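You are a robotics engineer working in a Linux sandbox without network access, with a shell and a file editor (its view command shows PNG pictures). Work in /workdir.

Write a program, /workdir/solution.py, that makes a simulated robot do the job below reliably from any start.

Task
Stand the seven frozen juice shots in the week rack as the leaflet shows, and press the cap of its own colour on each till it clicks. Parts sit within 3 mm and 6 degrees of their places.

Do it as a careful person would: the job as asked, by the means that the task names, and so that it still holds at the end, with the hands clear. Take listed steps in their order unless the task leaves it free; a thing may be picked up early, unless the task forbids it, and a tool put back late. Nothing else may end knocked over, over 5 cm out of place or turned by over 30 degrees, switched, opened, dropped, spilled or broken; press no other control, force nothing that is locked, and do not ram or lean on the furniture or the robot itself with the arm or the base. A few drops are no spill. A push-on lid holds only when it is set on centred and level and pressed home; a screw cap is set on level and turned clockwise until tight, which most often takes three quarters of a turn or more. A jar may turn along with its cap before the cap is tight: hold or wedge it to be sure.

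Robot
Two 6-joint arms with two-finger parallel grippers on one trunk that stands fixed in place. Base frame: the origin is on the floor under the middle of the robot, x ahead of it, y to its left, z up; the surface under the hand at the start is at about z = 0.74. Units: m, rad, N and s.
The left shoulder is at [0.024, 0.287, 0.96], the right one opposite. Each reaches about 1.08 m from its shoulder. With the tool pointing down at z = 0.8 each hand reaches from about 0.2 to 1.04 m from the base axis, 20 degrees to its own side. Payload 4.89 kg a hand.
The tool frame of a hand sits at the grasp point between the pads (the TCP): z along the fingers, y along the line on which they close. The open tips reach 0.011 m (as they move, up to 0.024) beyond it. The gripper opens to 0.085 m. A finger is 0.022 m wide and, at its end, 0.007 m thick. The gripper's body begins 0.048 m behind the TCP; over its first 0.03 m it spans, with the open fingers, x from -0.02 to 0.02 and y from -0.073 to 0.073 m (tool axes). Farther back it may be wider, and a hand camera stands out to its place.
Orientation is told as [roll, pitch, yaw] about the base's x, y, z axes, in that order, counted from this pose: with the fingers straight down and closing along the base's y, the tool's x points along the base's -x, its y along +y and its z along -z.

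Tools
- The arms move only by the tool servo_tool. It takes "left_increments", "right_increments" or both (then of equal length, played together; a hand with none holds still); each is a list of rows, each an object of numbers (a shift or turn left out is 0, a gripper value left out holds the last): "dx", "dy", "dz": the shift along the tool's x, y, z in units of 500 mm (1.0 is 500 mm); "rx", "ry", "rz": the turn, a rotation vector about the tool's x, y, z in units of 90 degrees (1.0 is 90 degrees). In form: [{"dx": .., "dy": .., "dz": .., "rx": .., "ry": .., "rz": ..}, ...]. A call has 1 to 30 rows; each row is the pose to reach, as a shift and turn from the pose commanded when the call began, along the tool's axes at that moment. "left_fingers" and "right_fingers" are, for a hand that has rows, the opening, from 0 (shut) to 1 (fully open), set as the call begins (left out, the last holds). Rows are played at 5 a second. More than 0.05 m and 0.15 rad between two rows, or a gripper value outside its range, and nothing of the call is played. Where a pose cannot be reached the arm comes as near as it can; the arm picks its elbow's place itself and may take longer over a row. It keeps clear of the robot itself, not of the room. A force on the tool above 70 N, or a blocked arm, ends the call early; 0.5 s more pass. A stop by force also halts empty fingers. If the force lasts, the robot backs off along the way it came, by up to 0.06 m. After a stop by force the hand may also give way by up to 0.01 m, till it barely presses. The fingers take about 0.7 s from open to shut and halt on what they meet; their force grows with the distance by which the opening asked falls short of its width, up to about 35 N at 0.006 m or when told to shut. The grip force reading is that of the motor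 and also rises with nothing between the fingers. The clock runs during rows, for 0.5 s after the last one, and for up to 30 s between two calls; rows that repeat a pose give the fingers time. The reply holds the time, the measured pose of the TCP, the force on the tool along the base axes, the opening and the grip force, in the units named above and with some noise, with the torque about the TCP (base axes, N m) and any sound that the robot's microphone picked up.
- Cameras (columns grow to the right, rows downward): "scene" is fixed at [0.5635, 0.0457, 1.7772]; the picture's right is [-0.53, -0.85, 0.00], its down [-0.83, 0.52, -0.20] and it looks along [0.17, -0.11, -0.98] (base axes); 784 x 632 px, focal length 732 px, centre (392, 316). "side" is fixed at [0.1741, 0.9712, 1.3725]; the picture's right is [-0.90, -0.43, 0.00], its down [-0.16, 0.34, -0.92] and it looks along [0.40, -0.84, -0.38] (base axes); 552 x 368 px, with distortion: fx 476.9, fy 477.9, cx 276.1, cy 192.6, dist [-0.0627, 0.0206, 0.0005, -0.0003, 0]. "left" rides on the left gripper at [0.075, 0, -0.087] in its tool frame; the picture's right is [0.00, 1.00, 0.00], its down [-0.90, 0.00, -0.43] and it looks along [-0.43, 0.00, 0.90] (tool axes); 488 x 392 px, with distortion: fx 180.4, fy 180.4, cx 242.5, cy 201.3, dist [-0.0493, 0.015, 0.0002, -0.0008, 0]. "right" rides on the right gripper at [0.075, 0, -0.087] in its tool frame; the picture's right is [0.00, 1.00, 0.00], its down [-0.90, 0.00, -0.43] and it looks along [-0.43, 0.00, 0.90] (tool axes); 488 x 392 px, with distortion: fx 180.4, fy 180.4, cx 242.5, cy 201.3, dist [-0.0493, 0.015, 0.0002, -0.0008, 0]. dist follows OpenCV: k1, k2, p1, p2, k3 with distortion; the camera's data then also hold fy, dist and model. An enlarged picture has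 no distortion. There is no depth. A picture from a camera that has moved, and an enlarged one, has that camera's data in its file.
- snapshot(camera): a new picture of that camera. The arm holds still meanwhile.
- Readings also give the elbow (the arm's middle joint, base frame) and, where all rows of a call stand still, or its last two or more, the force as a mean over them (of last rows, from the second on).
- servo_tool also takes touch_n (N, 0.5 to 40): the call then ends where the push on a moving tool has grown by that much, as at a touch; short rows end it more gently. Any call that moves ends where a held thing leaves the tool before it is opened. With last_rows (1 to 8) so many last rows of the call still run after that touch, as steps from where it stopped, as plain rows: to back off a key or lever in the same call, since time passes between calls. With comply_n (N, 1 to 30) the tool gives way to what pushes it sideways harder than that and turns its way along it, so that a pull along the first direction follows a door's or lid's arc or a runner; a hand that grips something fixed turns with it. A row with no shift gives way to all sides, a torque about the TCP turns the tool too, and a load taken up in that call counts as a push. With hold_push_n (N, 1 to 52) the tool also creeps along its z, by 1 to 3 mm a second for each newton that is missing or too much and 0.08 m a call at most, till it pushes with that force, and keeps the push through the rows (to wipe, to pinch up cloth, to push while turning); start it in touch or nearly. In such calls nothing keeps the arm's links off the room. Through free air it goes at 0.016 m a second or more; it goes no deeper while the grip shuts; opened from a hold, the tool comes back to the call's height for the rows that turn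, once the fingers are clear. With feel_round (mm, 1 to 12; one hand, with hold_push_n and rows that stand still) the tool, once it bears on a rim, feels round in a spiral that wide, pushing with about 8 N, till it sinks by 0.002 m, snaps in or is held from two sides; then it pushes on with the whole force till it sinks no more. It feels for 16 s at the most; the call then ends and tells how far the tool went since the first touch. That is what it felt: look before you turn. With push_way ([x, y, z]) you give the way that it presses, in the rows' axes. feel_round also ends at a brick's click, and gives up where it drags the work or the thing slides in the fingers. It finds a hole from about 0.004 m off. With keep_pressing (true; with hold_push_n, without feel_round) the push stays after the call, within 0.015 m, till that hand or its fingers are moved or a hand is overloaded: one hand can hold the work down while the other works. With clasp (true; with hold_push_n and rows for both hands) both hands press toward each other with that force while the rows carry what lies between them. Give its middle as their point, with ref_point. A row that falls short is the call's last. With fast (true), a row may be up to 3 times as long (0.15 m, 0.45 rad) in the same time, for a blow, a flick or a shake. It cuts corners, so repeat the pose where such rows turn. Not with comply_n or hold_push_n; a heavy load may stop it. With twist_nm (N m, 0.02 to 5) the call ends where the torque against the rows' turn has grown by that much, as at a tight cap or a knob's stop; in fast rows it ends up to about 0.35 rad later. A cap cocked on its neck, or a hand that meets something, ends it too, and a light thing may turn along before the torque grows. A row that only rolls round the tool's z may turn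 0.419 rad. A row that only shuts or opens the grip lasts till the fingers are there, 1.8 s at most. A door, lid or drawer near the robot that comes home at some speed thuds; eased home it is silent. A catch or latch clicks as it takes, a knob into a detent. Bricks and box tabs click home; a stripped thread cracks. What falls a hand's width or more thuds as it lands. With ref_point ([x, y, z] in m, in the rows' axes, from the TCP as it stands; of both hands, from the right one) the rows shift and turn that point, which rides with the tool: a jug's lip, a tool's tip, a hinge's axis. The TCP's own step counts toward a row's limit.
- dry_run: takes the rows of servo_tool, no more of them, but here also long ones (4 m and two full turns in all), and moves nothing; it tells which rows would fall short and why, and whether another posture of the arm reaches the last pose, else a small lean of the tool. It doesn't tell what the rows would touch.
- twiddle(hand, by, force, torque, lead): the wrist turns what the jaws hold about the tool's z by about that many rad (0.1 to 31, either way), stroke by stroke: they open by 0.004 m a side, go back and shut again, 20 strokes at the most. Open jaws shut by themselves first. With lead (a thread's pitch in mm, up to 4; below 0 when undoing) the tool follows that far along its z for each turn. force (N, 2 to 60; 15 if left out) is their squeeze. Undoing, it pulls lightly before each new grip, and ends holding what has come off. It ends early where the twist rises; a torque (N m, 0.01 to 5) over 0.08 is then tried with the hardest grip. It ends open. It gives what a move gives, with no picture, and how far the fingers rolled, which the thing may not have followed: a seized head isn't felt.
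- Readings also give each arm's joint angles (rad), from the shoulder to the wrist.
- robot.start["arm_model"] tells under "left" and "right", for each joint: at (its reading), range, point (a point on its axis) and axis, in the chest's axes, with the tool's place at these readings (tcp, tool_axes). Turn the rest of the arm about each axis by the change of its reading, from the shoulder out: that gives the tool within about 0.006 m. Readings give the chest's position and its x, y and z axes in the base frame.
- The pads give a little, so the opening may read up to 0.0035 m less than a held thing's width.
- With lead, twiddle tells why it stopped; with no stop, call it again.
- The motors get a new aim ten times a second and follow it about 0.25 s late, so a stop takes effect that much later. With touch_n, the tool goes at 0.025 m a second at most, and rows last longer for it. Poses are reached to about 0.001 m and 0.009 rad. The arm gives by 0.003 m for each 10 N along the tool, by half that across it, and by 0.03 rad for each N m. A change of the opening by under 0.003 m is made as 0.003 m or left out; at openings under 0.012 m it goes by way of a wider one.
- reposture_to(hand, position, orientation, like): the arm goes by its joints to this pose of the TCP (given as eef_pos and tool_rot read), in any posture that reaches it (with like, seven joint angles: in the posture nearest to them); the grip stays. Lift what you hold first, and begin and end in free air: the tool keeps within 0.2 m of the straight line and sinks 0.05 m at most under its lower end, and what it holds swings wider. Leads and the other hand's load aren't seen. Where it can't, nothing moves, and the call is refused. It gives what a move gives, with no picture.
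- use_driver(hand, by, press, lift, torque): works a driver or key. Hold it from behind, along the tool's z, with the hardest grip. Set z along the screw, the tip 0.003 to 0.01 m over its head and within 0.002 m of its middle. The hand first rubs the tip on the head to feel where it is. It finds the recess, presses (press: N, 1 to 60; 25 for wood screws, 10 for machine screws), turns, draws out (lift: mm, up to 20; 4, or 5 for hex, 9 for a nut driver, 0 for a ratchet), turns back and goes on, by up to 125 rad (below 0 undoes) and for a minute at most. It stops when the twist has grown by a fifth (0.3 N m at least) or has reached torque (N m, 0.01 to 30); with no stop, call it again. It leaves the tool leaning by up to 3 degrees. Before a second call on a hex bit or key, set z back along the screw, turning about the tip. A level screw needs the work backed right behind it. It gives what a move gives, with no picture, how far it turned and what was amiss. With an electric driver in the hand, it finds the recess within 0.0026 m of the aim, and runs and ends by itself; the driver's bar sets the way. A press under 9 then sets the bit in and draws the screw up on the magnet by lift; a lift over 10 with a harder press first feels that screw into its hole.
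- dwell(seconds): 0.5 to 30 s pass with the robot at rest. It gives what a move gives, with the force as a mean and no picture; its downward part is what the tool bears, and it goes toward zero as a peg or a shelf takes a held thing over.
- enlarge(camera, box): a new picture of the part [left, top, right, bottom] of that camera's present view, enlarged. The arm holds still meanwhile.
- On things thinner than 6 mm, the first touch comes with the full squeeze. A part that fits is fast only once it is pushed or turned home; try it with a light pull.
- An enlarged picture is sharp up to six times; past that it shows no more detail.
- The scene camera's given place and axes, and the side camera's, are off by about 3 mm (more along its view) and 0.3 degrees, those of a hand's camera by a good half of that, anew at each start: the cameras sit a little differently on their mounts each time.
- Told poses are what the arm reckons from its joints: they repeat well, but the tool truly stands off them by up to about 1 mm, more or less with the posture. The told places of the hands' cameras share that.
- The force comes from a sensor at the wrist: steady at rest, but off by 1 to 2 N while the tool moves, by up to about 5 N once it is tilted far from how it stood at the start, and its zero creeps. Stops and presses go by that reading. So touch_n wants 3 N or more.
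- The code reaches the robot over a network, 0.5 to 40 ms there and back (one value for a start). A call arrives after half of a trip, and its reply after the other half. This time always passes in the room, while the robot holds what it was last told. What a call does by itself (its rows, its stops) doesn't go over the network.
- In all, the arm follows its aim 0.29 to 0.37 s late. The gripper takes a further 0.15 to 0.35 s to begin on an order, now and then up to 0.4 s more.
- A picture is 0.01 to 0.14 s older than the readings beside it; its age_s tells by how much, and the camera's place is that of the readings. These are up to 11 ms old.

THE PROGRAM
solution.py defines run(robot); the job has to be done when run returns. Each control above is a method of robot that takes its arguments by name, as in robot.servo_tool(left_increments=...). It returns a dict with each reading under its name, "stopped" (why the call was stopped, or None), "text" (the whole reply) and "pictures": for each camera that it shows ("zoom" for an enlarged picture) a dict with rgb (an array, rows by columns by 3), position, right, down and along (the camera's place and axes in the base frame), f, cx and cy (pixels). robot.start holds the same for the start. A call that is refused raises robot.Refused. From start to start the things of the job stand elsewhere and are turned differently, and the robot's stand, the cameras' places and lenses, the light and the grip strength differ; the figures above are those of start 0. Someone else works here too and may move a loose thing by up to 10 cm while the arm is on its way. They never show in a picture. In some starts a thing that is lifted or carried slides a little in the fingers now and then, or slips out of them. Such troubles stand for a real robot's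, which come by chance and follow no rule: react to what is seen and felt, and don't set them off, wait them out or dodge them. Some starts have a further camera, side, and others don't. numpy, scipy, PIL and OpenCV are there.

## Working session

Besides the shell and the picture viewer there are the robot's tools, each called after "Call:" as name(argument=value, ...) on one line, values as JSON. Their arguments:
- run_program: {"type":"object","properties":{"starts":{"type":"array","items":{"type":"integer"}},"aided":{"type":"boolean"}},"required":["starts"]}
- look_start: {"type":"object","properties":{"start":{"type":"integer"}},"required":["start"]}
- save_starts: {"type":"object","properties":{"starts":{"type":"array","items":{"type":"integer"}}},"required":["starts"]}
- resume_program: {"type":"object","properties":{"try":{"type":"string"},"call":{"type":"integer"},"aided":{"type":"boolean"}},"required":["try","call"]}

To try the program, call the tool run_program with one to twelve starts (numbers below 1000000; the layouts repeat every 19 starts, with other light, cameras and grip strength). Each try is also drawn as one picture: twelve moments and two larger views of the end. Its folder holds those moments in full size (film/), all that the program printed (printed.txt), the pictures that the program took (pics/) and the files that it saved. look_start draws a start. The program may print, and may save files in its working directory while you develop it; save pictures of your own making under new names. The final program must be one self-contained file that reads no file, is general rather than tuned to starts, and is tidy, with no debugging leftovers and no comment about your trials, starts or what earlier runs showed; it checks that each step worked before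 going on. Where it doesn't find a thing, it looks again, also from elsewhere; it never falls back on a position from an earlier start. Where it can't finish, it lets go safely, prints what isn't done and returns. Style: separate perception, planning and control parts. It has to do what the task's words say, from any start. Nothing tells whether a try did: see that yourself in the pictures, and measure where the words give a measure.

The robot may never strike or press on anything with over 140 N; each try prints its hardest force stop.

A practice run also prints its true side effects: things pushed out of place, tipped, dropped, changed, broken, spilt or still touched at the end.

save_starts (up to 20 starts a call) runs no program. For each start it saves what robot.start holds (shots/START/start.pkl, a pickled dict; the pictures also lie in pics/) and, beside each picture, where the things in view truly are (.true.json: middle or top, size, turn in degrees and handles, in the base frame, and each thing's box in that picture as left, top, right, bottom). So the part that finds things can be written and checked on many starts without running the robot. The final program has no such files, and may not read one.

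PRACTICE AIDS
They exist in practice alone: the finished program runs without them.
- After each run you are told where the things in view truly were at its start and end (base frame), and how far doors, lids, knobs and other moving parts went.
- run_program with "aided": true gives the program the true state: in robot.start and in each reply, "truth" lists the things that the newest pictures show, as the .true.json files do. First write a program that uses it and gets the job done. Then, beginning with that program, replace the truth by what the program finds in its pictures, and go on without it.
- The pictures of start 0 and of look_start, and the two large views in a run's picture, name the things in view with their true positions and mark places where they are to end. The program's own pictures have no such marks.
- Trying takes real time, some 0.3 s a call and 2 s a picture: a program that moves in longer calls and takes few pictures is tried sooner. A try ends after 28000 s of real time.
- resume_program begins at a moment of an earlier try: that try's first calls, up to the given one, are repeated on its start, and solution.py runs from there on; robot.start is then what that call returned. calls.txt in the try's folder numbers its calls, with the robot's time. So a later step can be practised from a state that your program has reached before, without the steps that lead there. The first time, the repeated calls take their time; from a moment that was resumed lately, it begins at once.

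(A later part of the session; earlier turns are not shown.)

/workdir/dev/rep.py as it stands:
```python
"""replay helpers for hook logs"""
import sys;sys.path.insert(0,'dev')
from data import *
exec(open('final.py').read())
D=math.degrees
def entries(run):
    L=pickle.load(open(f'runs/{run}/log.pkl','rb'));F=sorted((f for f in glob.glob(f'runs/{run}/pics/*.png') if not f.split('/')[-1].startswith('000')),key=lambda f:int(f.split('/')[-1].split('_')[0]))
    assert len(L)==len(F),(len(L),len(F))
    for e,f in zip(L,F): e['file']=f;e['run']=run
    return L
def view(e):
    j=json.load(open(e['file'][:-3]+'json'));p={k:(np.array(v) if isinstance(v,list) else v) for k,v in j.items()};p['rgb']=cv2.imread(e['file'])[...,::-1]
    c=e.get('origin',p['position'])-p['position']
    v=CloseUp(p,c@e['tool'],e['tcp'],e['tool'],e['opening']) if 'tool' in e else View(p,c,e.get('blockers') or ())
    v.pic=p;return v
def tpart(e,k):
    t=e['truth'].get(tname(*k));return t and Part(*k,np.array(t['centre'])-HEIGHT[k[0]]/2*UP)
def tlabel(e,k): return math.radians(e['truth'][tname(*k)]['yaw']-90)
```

```bash
cd /workdir && cat dev/p5_job.py
```

```text
# ======================================================================================
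# The job
# ======================================================================================

ROUNDS, TRIES = 3, 4        # a part that resists waits for the others of its step
RIM_HEIGHT = {BOTTLE: RACK_TOP - HOLE_FLOOR, CAP: HEIGHT[BOTTLE] - CAP_SEAT}    # above the seat


class Setback(Exception):
    """A step did not work out."""


class NotFound(Setback):
    """A part was searched for in vain."""


class Stuck(Exception):
    """It is not safe to go on."""


def name(key):
    return f"{key[1]} {key[0]}"


class Job:
    def __init__(self, robot):
        self.robot = robot
        self.hands = {side: Hand(robot, side) for side in ("left", "right")}
        self.reaches = {side: hand.reach for side, hand in self.hands.items()}
        self.cameras = {side: HandCamera(robot, hand) for side, hand in self.hands.items()}
        self.scene_correction = np.zeros(3)
        self.bench = None
        self.refits = Counter()     # how often each cap was found loose on its bottle
        self.askew = set()          # the colours whose labels could not be turned to the front
        self.busy = None            # the hand that is away from its rest; only one is at a time

    # ---- The steps of the leaflet ----------------------------------------------------

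    def do(self):
        self.prepare()
        for _ in range(2):
            for row, kind in itertools.product(ROWS, (BOTTLE, CAP)):
                self.do_step([(kind, self.bench.colours[hole]) for hole in row])
            if self.review():
                break

    def do_step(self, keys):
        for key in keys * ROUNDS:
            for _ in range(TRIES):
                if not self.bench.is_due(key):
                    break
                try:
                    self.bench.survey(self.overview())
                    self.advance(key)
                except (Setback, self.robot.Refused) as setback:
                    self.learn_from(setback, key)
                    if isinstance(setback, NotFound):
                        break
                finally:
                    self.rest()

    def learn_from(self, setback, key):
        """Tell of a setback, and have later plans avoid the pose at which it came."""
        print(f"{name(key)}: {setback}")
        if self.busy:
            self.busy.reach.mishaps.append(self.busy.pose)

    def advance(self, key):
        """Find a part, and bring it to its seat or a step nearer to it."""
        bench = self.bench
        part, seat, room = self.locate(key), bench.seat(key).base, Room(bench, key)
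        on_bottle = part.kind == CAP and part.upright and distance(part.base, seat) < 0.008
        if on_bottle and self.refits[key] != 2:     # after two presses it is set on anew
            return self.press_with_finger_tips(part)
        if not part.upright:
            hop = plan_righting(room, self.reaches, part)
        elif part.label and part.label.doubt > LABEL_UNSEEN:
            hop = first_plan(plans_aside(room, self.reaches, part, part.base,
                                         np.pi - part.label.way))
        else:
            turn = part.label and bench.front - part.label.way
            hop = plan_seating(room, self.reaches, part, seat, turn)
        if hop is None:
            return self.make_room(part)
        self.refits[key] += on_bottle
        self.carry_out(hop, part, to_seat=np.allclose(hop.goal.base, seat))

    def make_room(self, part):
        """Set aside a loose part that is in the way of taking this one, or else drag this one."""
        bench = self.bench
        for other in sorted(bench.loose.values(), key=lambda p: distance(p.middle, part.middle)):
            if other.key != part.key and distance(other.middle, part.middle) < 0.08:
                other = self.locate(other.key)
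                for hop in plans_aside(Room(bench, other.key), self.reaches, other, other.base):
                    return self.carry_out(hop, other, to_seat=False)
        if part.kind == BOTTLE and not part.lying:
            raise Setback("there is no room to take it")
        stroke = roomiest_stroke(Room(bench, part.key), part)
        hand, _ = self.touch_top(part, Room(bench, part.key), stroke)
        hand.shift(stroke * (1.5 if part.lying else 1.0), pace=0.1)
        hand.set_fingers(0.0)
        bench.note(part.moved_to(part.foot + stroke))

    def review(self):
        """Check that the placed parts are all still there, caps first. Tells whether they are."""
        bench, view = self.bench, self.overview()
        bench.survey(view)
        placed = [key for key in reversed(bench.keys) if key in bench.placed]
        for key in placed:
            capped = key[0] == BOTTLE and (CAP, key[1]) in bench.placed
            if capped or bench.shows_seated(view, key):
                continue
            try:
                if not bench.confirms_seated(self.look_at(bench.seat(key).middle, 0.05, key), key):
                    bench.placed.remove(key)
            except Setback as setback:
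                self.learn_from(setback, key)
        self.rest()
        return bench.placed == set(placed)

    def report(self):
        keys = itertools.product((BOTTLE, CAP), TONES)
        undone = [name(key) for key in keys if not (self.bench and key in self.bench.placed)]
        undone += [f"{colour} bottle's label" for colour in sorted(self.askew)]
        print(f"Not in place: {', '.join(undone)}." if undone
              else "All seven shots stand in the rack with their caps on.")

    # ---- Looking ---------------------------------------------------------------------

    def overview(self):
        picture = self.robot.snapshot(camera="scene")["pictures"]["scene"]
        arms = [hull for hand in self.hands.values() for hull in hand.reach.hulls(hand.pose)]
        return View(picture, self.scene_correction, arms)

    def wide_views(self):
        """Views of the whole working area: from above, then from each raised hand."""
        yield self.overview()
        yield self.overview()
        for side, hand in self.hands.items():
            raised = hand.reach.park.shifted(0.12 * UP)
            hand.move([raised, Pose(raised.tcp * (1.7, 0.2, 1), 0.0, 0.4)], FULL_OPENING)
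            view = self.cameras[side].look(hand.tcp, 1.0)
            hand.move([raised, hand.reach.park])
            yield view

    def prepare(self):
        """Rest the hands, read the leaflet, and find the rack as the hands' cameras see it."""
        for side, hand in self.hands.items():
            hand.move([hand.reach.park.at_height(hand.tcp[2]), hand.reach.park], FULL_OPENING)
            if not self.cameras[side].calibrate():
                self.cameras[side].calibrate()
        for view in self.wide_views():
            leaflet, leaflet_support = find_leaflet(view)
            colours, (rack, rack_support) = read_leaflet(view, leaflet), find_rack(view, leaflet)
            if colours and min(leaflet_support, rack_support) > LEAST_FRAME_SUPPORT:
                break
        else:
            raise Setback("the leaflet and the rack were not both found")
        self.bench = Bench(leaflet, rack, colours)
        self.bench.survey(view)
        try:
            view = self.look_at(rack.to_base((0, 0), RACK_TOP + 0.02), 0.12)
        except Setback as setback:
            return print(f"rack: {setback}")
        finally:
            self.rest()
        near, support = fit_rack(view, rack, view.cover(*map(part_hull, self.bench.parts)))
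        if support > LEAST_FRAME_SUPPORT:
            dx, dy, _ = self.scene_correction = np.array([near.x - rack.x, near.y - rack.y, 0.0])
            self.bench = Bench(Frame(leaflet.x + dx, leaflet.y + dy, leaflet.yaw), near, colours)

    def look_at(self, point, radius, key=None, worth=np.zeros_like, slanting=False):
        """Bring a hand's camera over a point and take a view of it."""
        plan = plan_look(Room(self.bench, key), self.reaches, point, worth, slanting,
                         self.busy and self.busy.side)
        if plan is None:
            raise Setback("no hand can get a look at it")
        side, pose = plan
        self.go(self.hands[side], pose, LOOK_OPENING)
        return self.cameras[side].look(point, radius)

    def locate(self, key):
        """Find a part with a hand's camera: its place, how it lies, and a bottle's label."""
        bench = self.bench
        for place, span in bench.places_to_search(key):
            with contextlib.suppress(Setback):
                view = self.look_at(place + HEIGHT[key[0]] / 2 * UP, 0.035 + span, key)
                part = bench.recognise(view, key, place, span)
                if part and (span > KNOWN_SPAN or part.lying):
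                    part = self.look_again(part, view.origin)
                if part:
                    bench.note(part := self.study_label(part))
                    return part
            bench.loose.pop(key, None)
        raise NotFound("it was not found")

    def look_again(self, part, first_eye):
        """Make sure of a part that is not as expected, from a side that shows more of it."""
        on_edge = part.lying and part.kind == CAP
        way = part.axis if on_edge else unit(np.cross(
            part.axis if part.lying else first_eye - part.middle, UP))
        view = self.look_at(part.middle, 0.06, part.key,
                            lambda sides: np.abs(heading(sides) @ way), on_edge)
        return self.bench.orient(view, self.confirm(view, part, 0.005))

    def study_label(self, part):
        """Look at an upright bottle from other sides till it is sure where its label faces."""
        for _ in range(3):
            if part.label and part.label.doubt > LABEL_SURE:
                view = self.look_at(part.middle, 0.045, part.key, part.label.worth)
                part = self.confirm(view, part, 0.006)
        return part

    def glance(self, hand, part, span):
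        """The part as the hand's camera shows it from where the hand is."""
        return self.confirm(self.cameras[hand.side].look(part.middle, 0.05), part, span)

    def confirm(self, view, part, span):
        seen = self.bench.confirm(view, part, span)
        if seen is None:
            raise Setback("it is not where it should be")
        return seen

    # ---- Moving ----------------------------------------------------------------------

    def go(self, hand, pose, opening=None, held=None):
        """Travel to a pose clear of everything, with the fingers so open or holding a part."""
        if self.busy is not hand:
            self.rest()
        self.busy, pose = hand, hand.reach.unwound(pose)
        balls = hand_balls(opening or hand.opening)
        if held:
            balls = np.vstack([balls, part_balls(held)])
        route = plan_route(Room(self.bench), hand.reach, hand.pose, pose, balls)
        if route is None:
            hand.reach.mishaps.append(pose)
            raise Setback("there is no clear way to it")
        if not hand.travel(route, opening, 0.7 if held else 1.0):
            raise Setback(f"the arm did not get there ({hand.stopped or 'it fell short'})")

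    def rest(self):
        """Take the busy hand, empty, up from where it works and back to its rest."""
        hand, self.busy = self.busy, None
        if hand is None:
            return
        if hand.holding:
            hand.set_fingers(hand.opening + 0.009)
        park, balls = hand.reach.park, hand_balls(hand.opening)
        for _ in range(3):
            if hand.tcp[2] < hover(hand.pose, hand.opening).tcp[2] - 0.003:
                hand.move([hover(hand.pose, hand.opening)], pace=0.6)
            route = plan_route(Room(self.bench), hand.reach, hand.pose, park, balls)
            inward = -0.12 * heading(hand.reach.bearing(hand.tcp)) + 0.03 * UP
            if hand.travel(route or [hand.pose.shifted(inward), park]):
                return
        raise Stuck(f"the {hand.side} arm cannot get back to its rest")

    # ---- Picking and placing ---------------------------------------------------------

    def carry_out(self, hop, part, to_seat):
        """Take a part and place it. One that cannot be placed goes back to where it was."""
        hand, bench = self.hands[hop.side], self.bench
        part = self.take(hand, part, hop.pick)
        taken_at, held = hand.pose, part.to_tool(hand.tcp, hand.axes)
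        del bench.loose[part.key]
        try:
            self.carry(hand, held, hop.place.shifted(lift_of(hop.goal) * UP), lift_of(part))
            if part.label:
                part.label.turn(hop.turn)
            if to_seat:
                self.seat(hand, held)
            else:
                self.set_down(hand, held, hop.place)
                bench.note(hop.goal)
        except Setback:
            hand.reach.mishaps.append(hand.pose)
            if hand.holding:
                hand.set_fingers(0.0)       # fingers that have lost their part take time to shut
            if hand.holding:
                self.put_back(hand, held, taken_at, lift_of(part))
            elif hand.shut:
                bench.last_seen[part.key] = held.to_base(hand.tcp, hand.axes).middle
                raise Setback("it slipped out of the fingers") from None
            raise

    def take(self, hand, part, pose):
        """Close the fingers on a part, looking on the way. Gives the part as last seen."""
        opening = PICK_OPENING[part.kind]
        self.go(hand, hover(pose, opening), opening)
        seen = self.glance(hand, part, 0.012)
        if distance(seen.middle, part.middle) > 0.005:
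            raise Setback("it was moved")
        grasp = part.to_tool(pose.tcp, pose.axes).middle
        hand.centre(grasp, seen.middle)
        if not hand.lower(-hand.miss(grasp, seen.middle)[2]):
            raise Setback("the fingers met something on their way down")
        seen = self.glance(hand, seen, 0.005)
        if np.linalg.norm(hand.miss(grasp, seen.middle)[:2]) > 0.0015:
            hand.centre(grasp, seen.middle)
        hand.set_fingers(0.0)
        closing = hand.axes[:, 1]
        if abs(hand.opening - part.width(closing)) > 0.003:
            hand.set_fingers(opening)
            raise Setback("the fingers did not close on it")
        return replace(seen, base=seen.base + closing * ((hand.tcp - seen.middle) @ closing))

    def carry(self, hand, held, pose, lift):
        if not hand.shift(lift * UP, pace=0.6):
            raise Setback("it could not be lifted")
        self.go(hand, pose, held=held)
        if not hand.holding:
            raise Setback("the hand is empty")

    def set_down(self, hand, held, pose):
        """Lower the held part to the table, with the hand at about that pose, and let go."""
        hand.lower(hand.tcp[2] - pose.tcp[2] + 0.005)
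        if not hand.holding or hand.tcp[2] > pose.tcp[2] + 0.008:
            raise Setback("something is in the way of setting it down")
        hand.set_fingers(PICK_OPENING[held.kind])

    def put_back(self, hand, held, taken_at, lift):
        """Set the held part down where it was taken, or else on a free spot."""
        part, raised = held.to_base(taken_at.tcp, taken_at.axes), taken_at.tcp[2] + lift
        for spot in (part.foot, *free_spots(Room(self.bench), part.foot)):
            pose = taken_at.shifted(spot - part.foot)
            try:
                self.carry(hand, held, pose.at_height(raised), max(raised - hand.tcp[2], 0.0))
                self.set_down(hand, held, pose)
                return self.bench.note(replace(part.moved_to(spot), label=None))
            except Setback as setback:
                print(f"{name(held.key)}: {setback}")
                if not hand.holding:
                    return
        hand.lower(hand.tcp[2] - TABLE)

    def seat(self, hand, held):
        """From above its seat: put the held part in, press a cap home, let go and check."""
        above, clicks = hand.pose, hand.clicks
        for _ in range(3):
            held, target = self.line_up(hand, held)
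            if self.insert(hand, held, target):
                break
            if not (hand.holding and hand.move([hand.pose.at_height(above.tcp[2])], pace=0.5)):
                raise Setback("it was lost at its seat")
        else:
            raise Setback("it does not go in")
        for depth in (0.011, 0.004, 0.004) if held.kind == CAP else ():
            if hand.clicks > clicks or not hand.shift(-depth * UP, pace=0.06):
                break
        self.let_go(hand, held)
        self.bench.note(part := replace(held, base=target, axis=UP))
        if held.kind == CAP and hand.clicks == clicks:
            raise Setback("it did not click")
        self.accept(hand, part)

    def let_go(self, hand, part):
        """Open the fingers round a part in its seat, and rise above it."""
        hand.relax()
        hand.set_fingers(RELEASE_OPENING[part.kind])
        hand.move([hover(hand.pose, hand.opening)], pace=0.6)

    def line_up(self, hand, held):
        """Look at the held part and its seat. Gives both, with a label turned to the front."""
        bench = self.bench
        between = (held.to_base(hand.tcp, hand.axes).middle + bench.seat(held.key).middle) / 2
        view = self.cameras[hand.side].look(between, 0.085)
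        part, support = fit_held(view, held.to_base(view.tcp, view.tool))
        if support < LEAST_SUPPORT[held.kind]:
            raise Setback("it does not sit right in the fingers")
        target = bench.find_seat(view, part)
        if target is None:
            raise Setback("its seat is not where it was")
        if part.label:
            part.label.observe(view, part, view.cover())
            turn = 0.0
            if part.label.rules_out(bench.front):
                turn = np.clip(wrap(bench.front - part.label.way), -0.1, 0.1)
                hand.move([replace(hand.pose, yaw=hand.pose.yaw + turn)])
            part.label.turn(turn)
        return part.to_tool(view.tcp, view.tool), target

    def insert(self, hand, held, target):
        """Lower the held part till it rests at the target. Tells whether it does."""
        def height():
            return -hand.miss(held.base, target)[2]

        over = hand.pose.shifted(hand.miss(held.base, target) * (1, 1, 0))
        hand.move([over, over.shifted((RIM_HEIGHT[held.kind] + 0.01 - height()) * UP)], pace=0.5)
        hand.centre(held.base, target)
        for touch in (5.0, 8.0):
            if hand.holding and height() > 0.0045:
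                hand.lower(height() + 0.005, touch)
        if hand.holding and abs(height() - RIM_HEIGHT[held.kind]) < 0.005:
            hand.push_down(8.0, feel_round=4)
        return hand.holding and height() <= 0.0045

    def touch_top(self, part, room, stroke=np.zeros(3)):
        """Set shut finger tips lightly on a part. Gives the hand, and its height as planned."""
        plan = plan_press(room, self.reaches, part, stroke)
        if plan is None:
            raise Setback("there is no room for the finger tips")
        hand, pose = self.hands[plan[0]], plan[1]
        self.go(hand, hover(pose, 0.0), 0.0)
        if hand.lower(hand.tcp[2] - pose.tcp[2] + 0.005, touch=5.0):
            raise Setback("the finger tips did not meet it")
        if hand.tcp[2] > pose.tcp[2] + 0.008:
            raise Setback("the finger tips met something else")
        return hand, pose.tcp[2]

    def press_with_finger_tips(self, cap):
        """Press home a cap that rests on its bottle."""
        self.refits[cap.key] += 1
        hand, seated = self.touch_top(cap, Room(self.bench, cap.key, (BOTTLE, cap.colour)))
        clicks = hand.clicks
        hand.push_down(30.0)
        hand.shift(0.015 * UP)
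        if hand.clicks == clicks and not hand.lower(0.015) and hand.tcp[2] > seated + 0.0008:
            raise Setback("it does not go home")
        hand.move([hover(hand.pose, 0.0)], pace=0.6)
        hand.set_fingers(LOOK_OPENING)
        self.accept(hand, cap)

    def accept(self, hand, part):
        """Count a part as placed if it shows in its seat, and have the label face the front."""
        bench, label = self.bench, Label(part.colour)
        label.expect(bench.front)
        part = self.glance(hand, replace(part, label=label), 0.005)
        del bench.loose[part.key]
        bench.placed.add(part.key)
        self.askew.add(part.colour)
        for turns_left in reversed(range(TRIES + 1)):
            try:
                part = self.study_label(part)
                if not label.rules_out(bench.front):
                    return self.askew.remove(part.colour)
                if turns_left:
                    part = self.turn_in_seat(part)
            except Setback as setback:
                self.learn_from(setback, part.key)
                self.rest()
                label.turn(0.0)

    def turn_in_seat(self, part):
        """Turn a bottle in its hole toward the front, by its cap if it has one, and look again."""
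        def turn():
            return np.clip(wrap(self.bench.front - part.label.way), -0.5, 0.5)

        hop = plan_hop(Room(self.bench, part.key), self.reaches, part, part.base, turn())
        if hop is None:
            raise Setback("there is no room to turn it")
        hand = self.hands[hop.side]
        part = self.take(hand, part, hop.pick)
        hand.move([hand.pose.turned(turn(), about=part.base)], pace=0.5)
        part.label.turn(turn())
        self.let_go(hand, part)
        return self.glance(hand, part, 0.005)


def run(robot):
    job = Job(robot)
    try:
        job.do()
    except (Setback, Stuck, robot.Refused) as reason:
        print(f"Stopped: {reason}")
    job.report()
```

```bash
cd /workdir && ls runs/025_start514 && ls runs/025_start514/pics | grep png | tr '\n' ' ' && sed -n 740,900p solution.py && sed -n 215,235p solution.py
```

```text
calls.txt
film
film.png
pics
printed.txt
solution.py
000_left.png 000_right.png 000_scene.png 000_side.png 002_zoom.png 005_zoom.png 006_scene.png 009_zoom.png 011_scene.png 014_zoom.png 017_zoom.png 019_zoom.png 026_zoom.png 031_zoom.png 039_zoom.png 042_scene.png 045_zoom.png 049_zoom.png 055_zoom.png 060_zoom.png 067_zoom.png 069_scene.png 072_zoom.png 077_zoom.png 081_zoom.png 086_zoom.png 093_zoom.png 103_zoom.png 106_scene.png 109_zoom.png 112_zoom.png 117_zoom.png 122_zoom.png 130_zoom.png 133_scene.png 135_zoom.png 141_zoom.png 147_zoom.png 152_zoom.png 163_zoom.png 165_scene.png 167_zoom.png 169_zoom.png 175_zoom.png 179_zoom.png 187_zoom.png 189_scene.png 192_zoom.png 194_zoom.png 200_zoom.png 204_zoom.png 211_zoom.png 215_scene.png 217_zoom.png 219_zoom.png 221_zoom.png 226_scene.png 228_zoom.png 230_zoom.png 232_zoom.png 237_zoom.png 244_zoom.png 246_zoom.png 248_scene.png 251_zoom.png 253_zoom.png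 255_zoom.png 259_zoom.png 264_zoom.png 269_zoom.png 276_zoom.png 278_scene.png 281_zoom.png 283_zoom.png 285_zoom.png 288_zoom.png 294_zoom.png 301_zoom.png 303_zoom.png 307_zoom.png 312_zoom.png 318_zoom.png 320_scene.png 322_zoom.png 326_zoom.png 330_zoom.png 334_zoom.png 339_zoom.png 351_zoom.png 355_scene.png 358_zoom.png 360_zoom.png 362_zoom.png 366_zoom.png 374_zoom.png 377_scene.png 379_zoom.png 383_zoom.png 385_zoom.png 389_zoom.png 397_zoom.png 400_scene.png 403_zoom.png 405_zoom.png 408_zoom.png 412_zoom.png 419_zoom.png 422_scene.png         return part_outline(part.kind, part.base + values @ ways, part.axis, view.origin, 3)

    values, support = fit(view, outline, np.zeros(3), (0.007, 0.001, 0.002), 0.001,
                          finest=0.0001)[0]
    return replace(part, base=part.base + (values * (1, 1, 0.6)) @ ways), support


def orient_cap(view, cap, hidden):
    """The cap with its axis toward its closed face, told by the face that the camera sees."""
    if (view.origin - cap.middle) @ cap.axis < 0:
        cap = cap.flipped()
    bores = np.stack([polygon(cap.ring(CAP_BORE + offset, HEIGHT[CAP], 24), 1.0)
                      for offset in (-0.0005, 0.0, 0.0005)])
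    hollow = view.support(bores, 0.0003 / view.pixel_size(cap.middle), hidden).max() > 0.52
    return cap.flipped() if hollow else cap


def orient_bottle(view, bottle, hidden):
    """A lying bottle with its axis toward the end at which its neck shows."""
    def neck(part):
        beside = unit(np.cross(part.axis, view.origin - part.base))
        middles = part.base + NECK_SIDE[:, 1:] * part.axis
        sides = [middles + side * NECK_SIDE[:, :1] * beside for side in (-1, 1)]
        strokes = np.concatenate([*(segment(line[i], line[i + 1], 4) for line in sides
                                    for i in (0, 2)), polygon(part.ring(*NECK_SIDE[-1]), 1.0)[::2]])
        ways = np.array([part.axis, beside])
        return fit(view, lambda shift: strokes + (shift @ ways)[..., None, None, :], (0, 0),
                   (0.002, 0.001), 0.0005, hidden, finest=0.0003)[0][1]

    reversed_ = replace(bottle, base=bottle.base + sum(SIDE_WALL[BOTTLE][1:]) * bottle.axis,
                        axis=-bottle.axis)
    return max((bottle, reversed_), key=neck)


class Label:
    """What the views so far tell about the way that a bottle's label faces."""
    WAYS = np.radians(np.arange(360))

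    def __init__(self, colour):
        self.only_print = colour == "white"     # white paper does not show on white juice
        self.width = 89 if self.only_print else 103     # in degrees
        self.offset = -0.02 * self.only_print   # of what shows, from the label's middle
        self.votes = np.zeros(360)              # for each way: label (+) or bare bottle (-)

    def observe(self, view, part, hidden):
        """Add what a view shows of the label; the part is its bottle or the cap on that."""
        base = part.base - CAP_SEAT * (part.kind == CAP) * UP
        out = heading(self.WAYS + self.offset)
        rows = (0.0365, 0.0415) if self.only_print else (0.035, 0.043)
        band, below, above = (
            base + 0.0178 * out[:, None] + np.linspace(*heights, 9)[:, None] * UP
            for heights in (rows, (0.028, 0.031), (0.047, 0.050)))
        facing = (unit((view.origin - band[:, 0]) * (1, 1, 0)) * out).sum(1)
        covered = view.sample(hidden, np.hstack([below, band, above]), outside=1.0).max(1)
        weight = np.clip(3 * (facing - 0.45), 0, 1) * (1 - covered)
        below, above = view.tones(below).mean(1), view.tones(above).mean(1)
        if (weight > 0.5).any():    # where the bottle's tone is odd, something stands before it
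            weight *= np.clip(4 - 5 * distance(above, np.median(above[weight > 0.5], 0)), 0, 1)
        self.votes += weight * (2 * np.minimum(self._mark(view.tones(band), below, above), 1) - 1)

    def _mark(self, band, below, above):
        """For each way: how far the band's tones stand out from the bare bottle's round it."""
        if self.only_print:
            dark = ndimage.uniform_filter(((below + above)[:, None] / 2 - band).mean(2), 2)
            return ndimage.grey_closing(dark.max(1), 9, mode="wrap") / 0.16
        shading = above - below
        share = ((band.mean(1) - below) * shading).sum(1) / ((shading ** 2).sum(1) + 1e-6)
        bare = below + np.clip(share, 0, 1)[:, None] * shading
        return distance(band, bare[:, None]).mean(1) / 0.5

    def expect(self, *ways):
        """Forget the views so far, and keep a mere hint that the label faces one of these ways."""
        off = np.abs(wrap(np.subtract.outer(self.WAYS, ways)))
        self.votes = 0.065 * np.sign(math.radians(self.width / 2) - off).mean(1)

    def turn(self, angle):
        """The bottle is turned by about that angle: it may slide in the fingers."""
        self.expect(*self.likely() + angle)

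    def likely(self):
        """The ways that the label may face."""
        merit = self.width * ndimage.uniform_filter1d(self.votes, self.width, mode="wrap")
        return self.WAYS[merit >= merit.max() - 1.5]

    @property
    def way(self):
        return float(np.angle(np.exp(1j * self.likely()).sum()))

    @property
    def doubt(self):
        return np.abs(wrap(self.likely() - self.way)).max()

    def rules_out(self, way):
        """Whether the label clearly does not face that way."""
        return abs(wrap(self.way - way)) > LABEL_SLACK + max(self.doubt - LABEL_SURE, 0.0)

    def worth(self, sides):
        """For looks from these sides: the chance that they show the label."""
        return np.clip(3 * np.cos(np.subtract.outer(sides, self.likely())) - 0.5, 0, 1).mean(-1)


# ---- The table as a whole ------------------------------------------------------------

def in_working_area(place):
    middle, half = SEARCH_AREA
    return (np.abs(place[:2] - middle) <= half).all()


class Clutter:
    """Where other things stand on the table, as maps of the distance to them."""
    CELL, CORNER, SIZE = 0.004, np.array([0.2, -0.8]), (280, 400)

    def __init__(self, view, known):
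        things = cv2.morphologyEx(view.off_table * (1 - known), cv2.MORPH_CLOSE, np.ones((5, 5)))
        things = ndimage.binary_opening(ndimage.binary_fill_holes(things), np.ones((5, 5)))
        cells = self.CORNER + self.CELL * np.moveaxis(np.indices(self.SIZE), 0, -1)
        taken = sum(view.sample(np.float32(things), np.dstack([cells, np.full(self.SIZE, z)]))
                    for z in (TABLE, TABLE + 0.025)) > 0.5
        _, blobs, stats, middles = cv2.connectedComponentsWithStats(np.uint8(taken))
        areas = stats[:, cv2.CC_STAT_AREA] * self.CELL ** 2
        small = areas < 0.006       # these may be bottles or caps that were not recognised
        places = self.CORNER + self.CELL * middles[small & (areas > 0.0002), ::-1]
        self.small_things = [np.append(xy, TABLE) for xy in places if in_working_area(xy)]
        self._all, self._bulky = (self.CELL * (ndimage.distance_transform_edt(~mask) - 0.5)
                                  for mask in (taken, taken & ~small[blobs]))

    def distance(self, points, bulky_only=False):
        cells = (np.atleast_2d(points)[:, :2] - self.CORNER) / self.CELL
        return ndimage.map_coordinates(self._bulky if bulky_only else self._all, cells.T,
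                                       order=1, mode="nearest")


class Bench:
    """What is known of the table: the leaflet, the rack, the parts and the other things."""

    def __init__(self, leaflet, rack, colours):
        self.leaflet, self.rack, self.colours = leaflet, rack, colours
        self.keys = list(itertools.product((BOTTLE, CAP), colours))
        self.placed = set()     # the keys of the parts that are where they belong
        self.loose = {}         # the other parts whose places are known, by their keys
        self.last_seen = {}     # where each part rested or was lost last
        self.clutter = self.first_clutter = self._overview = None
        self._explained = []    # hulls of the job's own things in the overview

    def seat(self, key, rack=None):
        """A part as it is to stand in the end."""
        kind, colour = key
        hole, z = HOLES[self.colours.index(colour)], HOLE_FLOOR + CAP_SEAT * (kind == CAP)
        return Part(kind, colour, (rack or self.rack).to_base(hole, z))

    @property
    def front(self):
        """The way that the rack's writing faces, and the labels in the leaflet with it."""
        return self.rack.yaw - np.pi / 2

    @property
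    def parts(self):
        return [*map(self.seat, self.placed), *self.loose.values()]

    def is_due(self, key):
        """Whether a part has yet to be placed, and can be: a cap needs its bottle."""
        "red": (10, 36), "pink": (-10, 38)}    # in degrees, whatever the light

SEARCH_AREA = (0.74, -0.03), (0.4, 0.55)    # middle and half size of the table's working area
KNOWN_SPAN = 0.02                           # how far a part may be from where it was sighted
LEAST_MERIT = 0.25                          # of a sighting in a wide view
LEAST_SUPPORT = {BOTTLE: 0.36, CAP: 0.5}    # of a part's outline in a close view
LEAST_FRAME_SUPPORT = 0.7                   # of the rack's or the leaflet's outline
MOVED_RACK_SUPPORT = 0.75                   # of the rack's outline at a new place
LEAST_HOLE_SUPPORT = 0.66                   # of the rim of an empty hole
LABEL_SURE = math.radians(3.2)              # doubt about a label's way that needs no more looks
LABEL_UNSEEN = math.radians(15)             # doubt that is too much to go on with
LABEL_SLACK = math.radians(4)               # how far a label may be turned from the front

# The edges of the open left-hand finger that a hand's camera sees, in the tool frame.
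FINGER_EDGES = np.array([((0.011, 0.0435, 0.0079), (0.011, 0.048, 0.0079)),
                         ((0.009, 0.0419, 0.009), (-0.008, 0.0419, 0.009)),
                         ((-0.011, 0.0429, 0.005), (-0.011, 0.0429, -0.026)),
                         ((0.011, 0.0495, 0.006), (0.011, 0.0495, -0.026)),
                         ((0.011, 0.045, -0.0263), (0.011, 0.049, -0.0263)),
                         ((-0.011, 0.0432, -0.0261), (-0.011, 0.046, -0.0261))])
```

```bash
cd /workdir && cat dev/t62.py; cut -c1-150 runs/025_start514/calls.txt | tail -150
```

```text
import sys;sys.path.insert(0,'dev')
from rep import *
out=[]
for d in sorted(glob.glob('runs/01[1-9]*/log.pkl')+glob.glob('runs/02*/log.pkl')):
    run=d.split('/')[1]
    try: L=entries(run)
    except Exception as x: continue
    sv=None
    for e in L:
        if e.get('tag')=='survey': sv=e
        if e.get('tag')=='confirm' and e['res'] and e['res'][0]==CAP and abs(e['res'][2][2]-0.817)<0.001 and sv and 'rack' in sv and 'tool' in e:
            cap=Part(*e['res']);T=e['truth'];bk=(BOTTLE,cap.colour)
            if tname(*bk) not in T: continue
            v=view(e);B=Bench(None,Frame(*sv['rack']),list(NAMES));B.placed=sv['placed'];B.loose={k:Part(*p) for k,p in sv['loose'].items() if k!=cap.key}
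            hidden=B.hidden(v,cap);l=Label(cap.colour);l.expect(B.front);l.observe(v,cap,hidden)
            tl=tlabel(e,bk)
            out.append(dict(run=run,n=e['n'],file=e['file'],c=cap.colour,err=D(wrap(l.way-tl)),doubt=D(l.doubt),true=D(wrap(tl-B.front)),out=l.rules_out(B.front),side=D(wrap(bearing(v.origin-cap.base)-B.front)),perr=1000*(cap.base-tpart(e,cap.key).base)))
pickle.dump(out,open('dev/caplab.pkl','wb'));print(len(out))
for c in NAMES:
    R=[r for r in out if r['c']==c];S=[r for r in R if r['doubt']<=3.2]
    print(c,len(R),'sure',len(S),'err sure',np.percentile([abs(r['err']) for r in S],(50,90,100)).round(1),'doubt',np.percentile([r['doubt'] for r in R],(50,90,100)).round(1),'false alarm',sum(r['out'] and abs(r['true'])<3 for r in R),sum(r['out'] and abs(r['true'])<3 for r in S),'missed',sum(not r['out'] and abs(r['true'])>6 for r in S),'of',sum(abs(r['true'])>6 for r in R))
print('side',np.percentile([r['side'] for r in out],(0,5,50,95,100)).round())
232 483.8 s servo_tool
233 487.4 s servo_tool
234 491.0 s servo_tool
235 491.0 s enlarge
236 493.4 s servo_tool
237 496.0 s servo_tool
238 496.9 s servo_tool
239 498.5 s servo_tool
240 500.1 s servo_tool
241 500.2 s enlarge
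242 504.3 s servo_tool
243 504.3 s snapshot
244 514.5 s servo_tool
245 515.5 s servo_tool
246 515.5 s enlarge
247 520.7 s servo_tool
248 520.7 s enlarge
249 524.5 s servo_tool
250 524.5 s enlarge
251 525.6 s servo_tool
252 530.0 s servo_tool
253 530.0 s enlarge
254 532.0 s servo_tool
255 534.0 s servo_tool
256 538.4 s servo_tool
257 542.4 s servo_tool
258 542.4 s enlarge
259 544.5 s servo_tool
260 545.5 s servo_tool
261 548.2 s servo_tool
262 549.1 s servo_tool
263 550.9 s servo_tool
264 552.5 s servo_tool
265 552.6 s enlarge
266 557.0 s servo_tool
267 557.0 s enlarge
268 561.2 s servo_tool
269 565.1 s servo_tool
270 565.1 s enlarge
271 566.2 s servo_tool
272 567.2 s servo_tool
273 568.2 s servo_tool
274 572.6 s servo_tool
275 572.6 s enlarge
276 574.7 s servo_tool
277 575.7 s servo_tool
278 576.8 s servo_tool
279 578.6 s servo_tool
280 580.2 s servo_tool
281 580.2 s enlarge
282 584.1 s servo_tool
283 584.1 s snapshot
284 591.0 s servo_tool
285 591.0 s enlarge
286 593.9 s servo_tool
287 599.0 s servo_tool
288 600.0 s servo_tool
289 600.0 s enlarge
290 605.5 s servo_tool
291 606.6 s servo_tool
292 611.0 s servo_tool
293 611.0 s enlarge
294 612.2 s servo_tool
295 617.0 s servo_tool
296 617.0 s enlarge
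297 619.1 s servo_tool
298 621.1 s servo_tool
299 624.7 s servo_tool
300 628.4 s servo_tool
301 628.4 s enlarge
302 630.7 s servo_tool
303 631.7 s servo_tool
304 632.7 s servo_tool
305 633.7 s servo_tool
306 635.3 s servo_tool
307 636.4 s servo_tool
308 656.0 s servo_tool
309 656.9 s servo_tool
310 659.1 s servo_tool
311 660.7 s servo_tool
312 660.8 s enlarge
313 661.7 s servo_tool
314 665.7 s servo_tool
315 666.7 s servo_tool
316 666.7 s snapshot
317 675.0 s servo_tool
318 676.0 s servo_tool
319 676.0 s enlarge
320 677.9 s servo_tool
321 677.9 s enlarge
322 683.8 s servo_tool
323 683.8 s enlarge
324 685.7 s servo_tool
325 687.7 s servo_tool
326 691.2 s servo_tool
327 691.2 s enlarge
328 692.9 s servo_tool
329 695.2 s servo_tool
330 697.2 s servo_tool
331 698.6 s servo_tool
332 700.4 s servo_tool
333 701.8 s servo_tool
334 701.9 s enlarge
335 705.6 s servo_tool
336 706.7 s servo_tool
337 706.7 s snapshot
338 715.8 s servo_tool
339 715.8 s enlarge
340 720.1 s servo_tool
341 722.9 s servo_tool
342 723.9 s servo_tool
343 723.9 s enlarge
344 729.8 s servo_tool
345 729.8 s enlarge
346 731.7 s servo_tool
347 733.7 s servo_tool
348 736.3 s servo_tool
349 736.3 s enlarge
350 738.0 s servo_tool
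351 740.3 s servo_tool
352 742.3 s servo_tool
353 743.7 s servo_tool
354 745.5 s servo_tool
355 746.9 s servo_tool
356 747.0 s enlarge
357 750.9 s servo_tool
358 751.9 s servo_tool
359 751.9 s snapshot
360 760.1 s servo_tool
361 761.1 s servo_tool
362 761.1 s enlarge
363 762.6 s servo_tool
364 762.6 s enlarge
365 763.7 s servo_tool
366 769.5 s servo_tool
367 769.5 s enlarge
368 771.4 s servo_tool
369 773.4 s servo_tool
370 775.4 s servo_tool
371 775.4 s enlarge
372 777.2 s servo_tool
373 779.2 s servo_tool
374 781.3 s servo_tool
375 782.7 s servo_tool
376 784.3 s servo_tool
377 785.7 s servo_tool
378 785.8 s enlarge
379 789.5 s servo_tool
380 790.5 s servo_tool
381 790.5 s snapshot
```

```bash
cd /workdir && sed -n 900,1080p solution.py; cat dev/data.py | head -60
```

```text
        """Whether a part has yet to be placed, and can be: a cap needs its bottle."""
        return key not in self.placed and (key[0] == BOTTLE or (BOTTLE, key[1]) in self.placed)

    def survey(self, view):
        """Bring the places up to date from a view of the whole table."""
        self._follow_rack(view)
        seated = [part_hull(self.seat(key), 0.006) for key in self.placed]
        sites = sight_parts(view, view.cover(leaflet_hull(self.leaflet, 0.005),
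                                             rack_hull(self.rack, 0.003), *seated))
        sites = [site for first, site in sites
                 if not self.first_clutter or self.first_clutter.distance(first.base) > 0]
        elusive = {key for key, part in self.loose.items()      # only a close view shows these
                   if part.lying or self.level(part.foot) > TABLE}
        wanted = [key for key in self.keys if key not in self.placed | elusive]
        for part in name_parts(sites, wanted, self.loose):
            self.loose[part.key] = part
            self.last_seen.setdefault(part.key, part.foot)
        self._overview = view
        self._explained = [leaflet_hull(self.leaflet, 0.012), rack_hull(self.rack, 0.008), *seated]
        self._explain(*self.loose.values())
        self.first_clutter = self.first_clutter or self.clutter

    def _follow_rack(self, view):
        """Take up a move of the rack, where the view leaves no doubt about one."""
        def fitted(rack):
            seated = [part_hull(self.seat(key, rack), 0.003) for key in self.placed]
            return fit_rack(view, rack, view.cover(leaflet, *seated))

        def moved_by(rack):
            return distance(rack_hull(rack), rack_hull(self.rack))

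        leaflet = leaflet_hull(self.leaflet)
        guesses = [guess for guess in rack_guesses(view, view.cover(leaflet))
                   if moved_by(guess).mean() < 0.13]
        rack, support = best_of(map(fitted, [self.rack, *guesses]))
        if support > MOVED_RACK_SUPPORT and moved_by(rack).max() > 0.008:
            self.rack = rack

    def _explain(self, *parts):
        self._explained += [part_hull(part, 0.008) for part in parts]
        self.clutter = Clutter(self._overview, self._overview.cover(*self._explained))

    def note(self, part):
        """The part was seen, or set down, at this place."""
        self.loose[part.key], self.last_seen[part.key] = part, part.foot
        self._explain(part)

    def level(self, point):
        """The height of the surface at a place."""
        return RACK_TOP if (np.abs(self.rack.to_local(point)) < RACK_HALF).all() else TABLE

    def places_to_search(self, key):
        """Places where a part may rest, each with how far round it to search; likely first."""
        last = self.last_seen.get(key, self.seat(key).base)
        if key in self.loose:
            yield self.loose[key].foot, KNOWN_SPAN
        things = sorted(self.clutter.small_things, key=lambda place: distance(place, last))
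        new = [self.first_clutter.distance(place)[0] > 0 for place in things]
        for place in list(itertools.compress(things, new))[:4]:
            yield place, 0.028
        steps = sorted(itertools.product(range(-2, 3), repeat=2), key=np.linalg.norm)
        for xy in last[:2] + 0.09 * np.array(steps[:13]):
            if in_working_area(xy):
                yield np.append(xy, self.level(xy)), 0.055
        for place in list(itertools.compress(things, np.logical_not(new)))[:4]:
            yield place, 0.028

    def _fits_round(self, view, key, place, span, hidden):
        """Fits of a part on all that may bear it there: table, rack, a hole or its bottle."""
        def fits(foot, span, may_lie=True):
            on_side = Part(*key, foot + (-HEIGHT[key[0]] / 2, 0, RADIUS[key[0]]), heading(0.0))
            return (fit_standing(view, Part(*key, foot), span, hidden)
                    + (fit_lying(view, on_side, span, np.pi, hidden) if may_lie else []))

        for level in {self.level(place[:2] + span * corner) for corner in (*CORNERS, 0)}:
            yield from (found for found in fits(np.append(place[:2], level), span)
                        if self.level(found[0].middle) == level)
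        for colour in self.colours:
            hole, empty = self.seat((BOTTLE, colour)).base, (BOTTLE, colour) not in self.placed
            if np.abs(hole - place)[:2].max() < span + 0.003:
                if empty:
                    yield from fits(hole, 0.004, may_lie=key[0] == CAP)
                elif key == (CAP, colour):
                    yield from fits(self.seat(key).base, 0.004, may_lie=False)

    def hidden(self, view, part, *more):
        """A mask of the fingers, the parts of other colours and any more parts."""
        others = [other for other in self.parts if other.colour != part.colour]
        return view.cover(*(part_hull(other, 0.002) for other in (*others, *more)))

    def in_front(self, view, part):
        """A mask of the fingers and of the parts of other colours that are nearer than a part."""
        def away(other):
            return distance(other.middle[:2], view.origin[:2])

        return view.cover(*(part_hull(other, 0.002) for other in self.parts
                            if other.colour != part.colour and away(other) < away(part)))

    def recognise(self, view, key, place, span):
        """The part within span of a place, however it stands or lies there, or None."""
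        kind, colour = key
        hidden, least = self.hidden(view, Part(*key, place)), LEAST_SUPPORT[kind]
        least += 0.05 * (span > KNOWN_SPAN)
        fits = [found for found in self._fits_round(view, key, place, span, hidden)
                if found[1] > least]
        fits = [(part, support) for part, support in fits if may_have_colour(view, part, hidden)
                and not any(more > support and apart_in(view, part, other) < 0.02
                            for other, more in fits)]
        if not fits:
            return None
        part = self.orient(view, best_of(fits)[0])
        if kind == BOTTLE and part.upright:
            before = self.loose.get(key)
            same = before and before.label and distance(before.base, part.base) < 0.006
            part.label = before.label if same else Label(colour)
            part.label.observe(view, part, hidden)
        return part

    def orient(self, view, part):
        """The part the right way round, as its outline alone does not tell its ends apart."""
        if part.kind == CAP:
            return orient_cap(view, part, self.hidden(view, part))
        return orient_bottle(view, part, self.hidden(view, part)) if part.lying else part

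    def confirm(self, view, part, span):
        """The part within span of where and how it is thought to rest, or None."""
        hidden = self.in_front(view, part)
        fits = (fit_lying(view, part, span, 0.2, hidden) if part.lying
                else fit_standing(view, part, span, hidden))
        seen, support = best_of(fits)
        if support < LEAST_SUPPORT[part.kind]:
            return None
        if seen.label and seen.upright:
            seen.label.observe(view, seen, hidden)
        return seen

    def shows_seated(self, view, key):
        """Whether a view of the whole table shows a part's colour at its seat."""
        return has_colour(view, self.seat(key), np.median(view.tones(self.rack.to_base(
            (RACK_HALF + 0.03) * np.vstack([CORNERS, np.eye(2), -np.eye(2)]), TABLE)), 0))

    def confirms_seated(self, view, key):
        """Whether a close view shows a part's outline and colour at its seat."""
        seen = self.confirm(view, self.seat(key), 0.006)
        return seen is not None and may_have_colour(view, seen, self.in_front(view, seen))

    def find_seat(self, view, held):
        """Where a held part's base has to go, from a view of its hole or bottle, or None."""
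        hidden = self.hidden(view, held, held)
        if held.kind == CAP:
            bottle = self.seat((BOTTLE, held.colour))
            bottle, support = best_of(fit_standing(view, bottle, 0.012, hidden))
            return bottle.base + CAP_SEAT * UP if support > LEAST_SUPPORT[BOTTLE] else None
        rack, support = fit_rack(view, self.rack, hidden)
        if support > LEAST_FRAME_SUPPORT:
            self.rack = rack
        hole, support = fit_hole(view, self.seat(held.key).base, hidden)
        return hole if support > LEAST_HOLE_SUPPORT else None


# ======================================================================================
# Planning
# ======================================================================================

TRAVEL_TIPS = CLUTTER_TOP + 0.012   # empty fingers travel this high
CARRY_HEIGHT = {BOTTLE: CLUTTER_TOP, CAP: CLUTTER_TOP + 0.02}
MIN_GAP, GOOD_GAP = 0.002, 0.02     # clearance that is needed, and that is liked
PICK_OPENING = {BOTTLE: 0.049, CAP: 0.046}
RELEASE_OPENING = {BOTTLE: 0.043, CAP: 0.038}
LOOK_OPENING = 0.07
YAWS = np.radians(np.arange(-180, 180, 5))
TILTS = np.radians([0, 10, 18, 26, 34, 42])
SWING_TILTS = np.radians([34, 42, 50, 58])
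PARK = np.array([0.36, 0.39, 0.95])     # a resting left hand; the right one rests opposite
PARKED_RADIUS = 0.09


def tool_axes(yaw, tilt):
    """Axes of a hand that closes level, its fingers leaning by tilt toward heading yaw."""
    yaw, tilt = np.broadcast_arrays(yaw, tilt)
    ahead, left = heading(yaw), heading(yaw + np.pi / 2)
import pickle,json,glob,cv2,numpy as np,math
NAMES={'yellow':'ginger','green':'kale','purple':'beet','orange':'carrot','white':'coconut','red':'berry','pink':'melon'}
def tname(kind,c): return f'{NAMES[c]} shot bottle' if kind=='bottle' else f'{c} bottle cap'
KEY={tname(k,c):(k,c) for k in ('bottle','cap') for c in NAMES}
def shot(i):
    s=pickle.load(open(f'/workdir/shots/{i}/start.pkl','rb'))
    T={t['name']:t for f in glob.glob(f'/workdir/shots/{i}/pics/*.true.json') for t in json.load(open(f))['things']}
    S={t['name']:t for t in json.load(open(f'/workdir/shots/{i}/pics/000_scene.true.json'))['things']}
    return s,T,S
def load(run):
    L=pickle.load(open(f'/workdir/runs/{run}/log.pkl','rb'))
    for e in L:
        if 'pic' in e: e['pic']['rgb']=cv2.imdecode(e['pic']['rgb'],1)
    return L
def mont(ims,out,cols=3,w=488,ar=392/488):
    ims=[cv2.imread(f) if isinstance(f,str) else f for f in ims];h=int(w*ar)
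    ims=[cv2.resize(i,(w,h),interpolation=cv2.INTER_AREA) for i in ims]
    while len(ims)%cols: ims.append(ims[0]*0)
    cv2.imwrite(out,np.vstack([np.hstack(ims[i:i+cols]) for i in range(0,len(ims),cols)]))
def draw(im,view,strokes,col=(0,255,255),k=1):
    for a,b in (view.project(strokes).reshape(-1,2,2)+0.5)*k-0.5:
        if np.isfinite(a).all() and np.isfinite(b).all() and abs(a).max()<1e4: cv2.line(im,tuple(np.round(a*8).astype(int).tolist()),tuple(np.round(b*8).astype(int).tolist()),col,1,cv2.LINE_AA,3)
def bgr(pic,k=1,gain=1):
    return cv2.resize(np.clip(pic['rgb'][...,::-1]*float(gain),0,255).astype(np.uint8),None,fx=k,fy=k,interpolation=cv2.INTER_CUBIC)
def txt(im,s,p=(3,14),col=(0,255,255)): cv2.putText(im,s,(int(p[0]),int(p[1])),0,0.45,col,1,cv2.LINE_AA)
COL=dict(yellow=(0,200,230),green=(0,160,0),purple=(140,0,120),orange=(0,120,255),white=(220,200,0),red=(0,0,230),pink=(200,130,255),k=(0,0,0))
def scatter(P,title,size=500):
    im=np.full((size,size,3),255,np.uint8);xy=np.array([p[:2] for p in P],float);lo,hi=xy.min(0),xy.max(0)+1e-9
    f=lambda p:(int(35+(p[0]-lo[0])/(hi[0]-lo[0])*(size-50)),int(size-25-(p[1]-lo[1])/(hi[1]-lo[1])*(size-50)))
    for a in(0,1):
        st=10**np.floor(np.log10((hi[a]-lo[a])/3));st*=[1,2,5,10][int(np.searchsorted([8,16,40],(hi[a]-lo[a])/st))]
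        for t in np.arange(np.ceil(lo[a]/st),hi[a]/st)*st:
            q=f((t,lo[1]) if a==0 else(lo[0],t));cv2.line(im,q,(q[0],0) if a==0 else(size,q[1]),(230,230,230));cv2.putText(im,f'{t:.2g}',(q[0]-10,size-8) if a==0 else(0,q[1]+4),0,0.35,(0,0,0))
    for p in P:
        if p[3]=='.': cv2.circle(im,f(p),2,COL[p[2]],-1)
        else: cv2.drawMarker(im,f(p),COL[p[2]],{'+':0,'x':1}[p[3]],6)
    cv2.putText(im,title,(40,14),0,0.45,(0,0,0));return im
```

```bash
cd /workdir && python3 -c "
from PIL import Image, ImageDraw
names=['330_zoom','334_zoom','339_zoom','351_zoom','408_zoom','412_zoom','419_zoom','397_zoom']
ims=[Image.open(f'runs/025_start514/pics/{n}.png').convert('RGB') for n in names]
W=480;H=400
M=Image.new('RGB',(W*4,H*2))
for i,(n,im) in enumerate(zip(names,ims)):
    im.thumbnail((W,H));M.paste(im,((i%4)*W,(i//4)*H));ImageDraw.Draw(M).text(((i%4)*W+4,(i//4)*H+4),n,fill=(255,0,0))
M.save('dev/m514.png')
"
```

```text
(no output)
```

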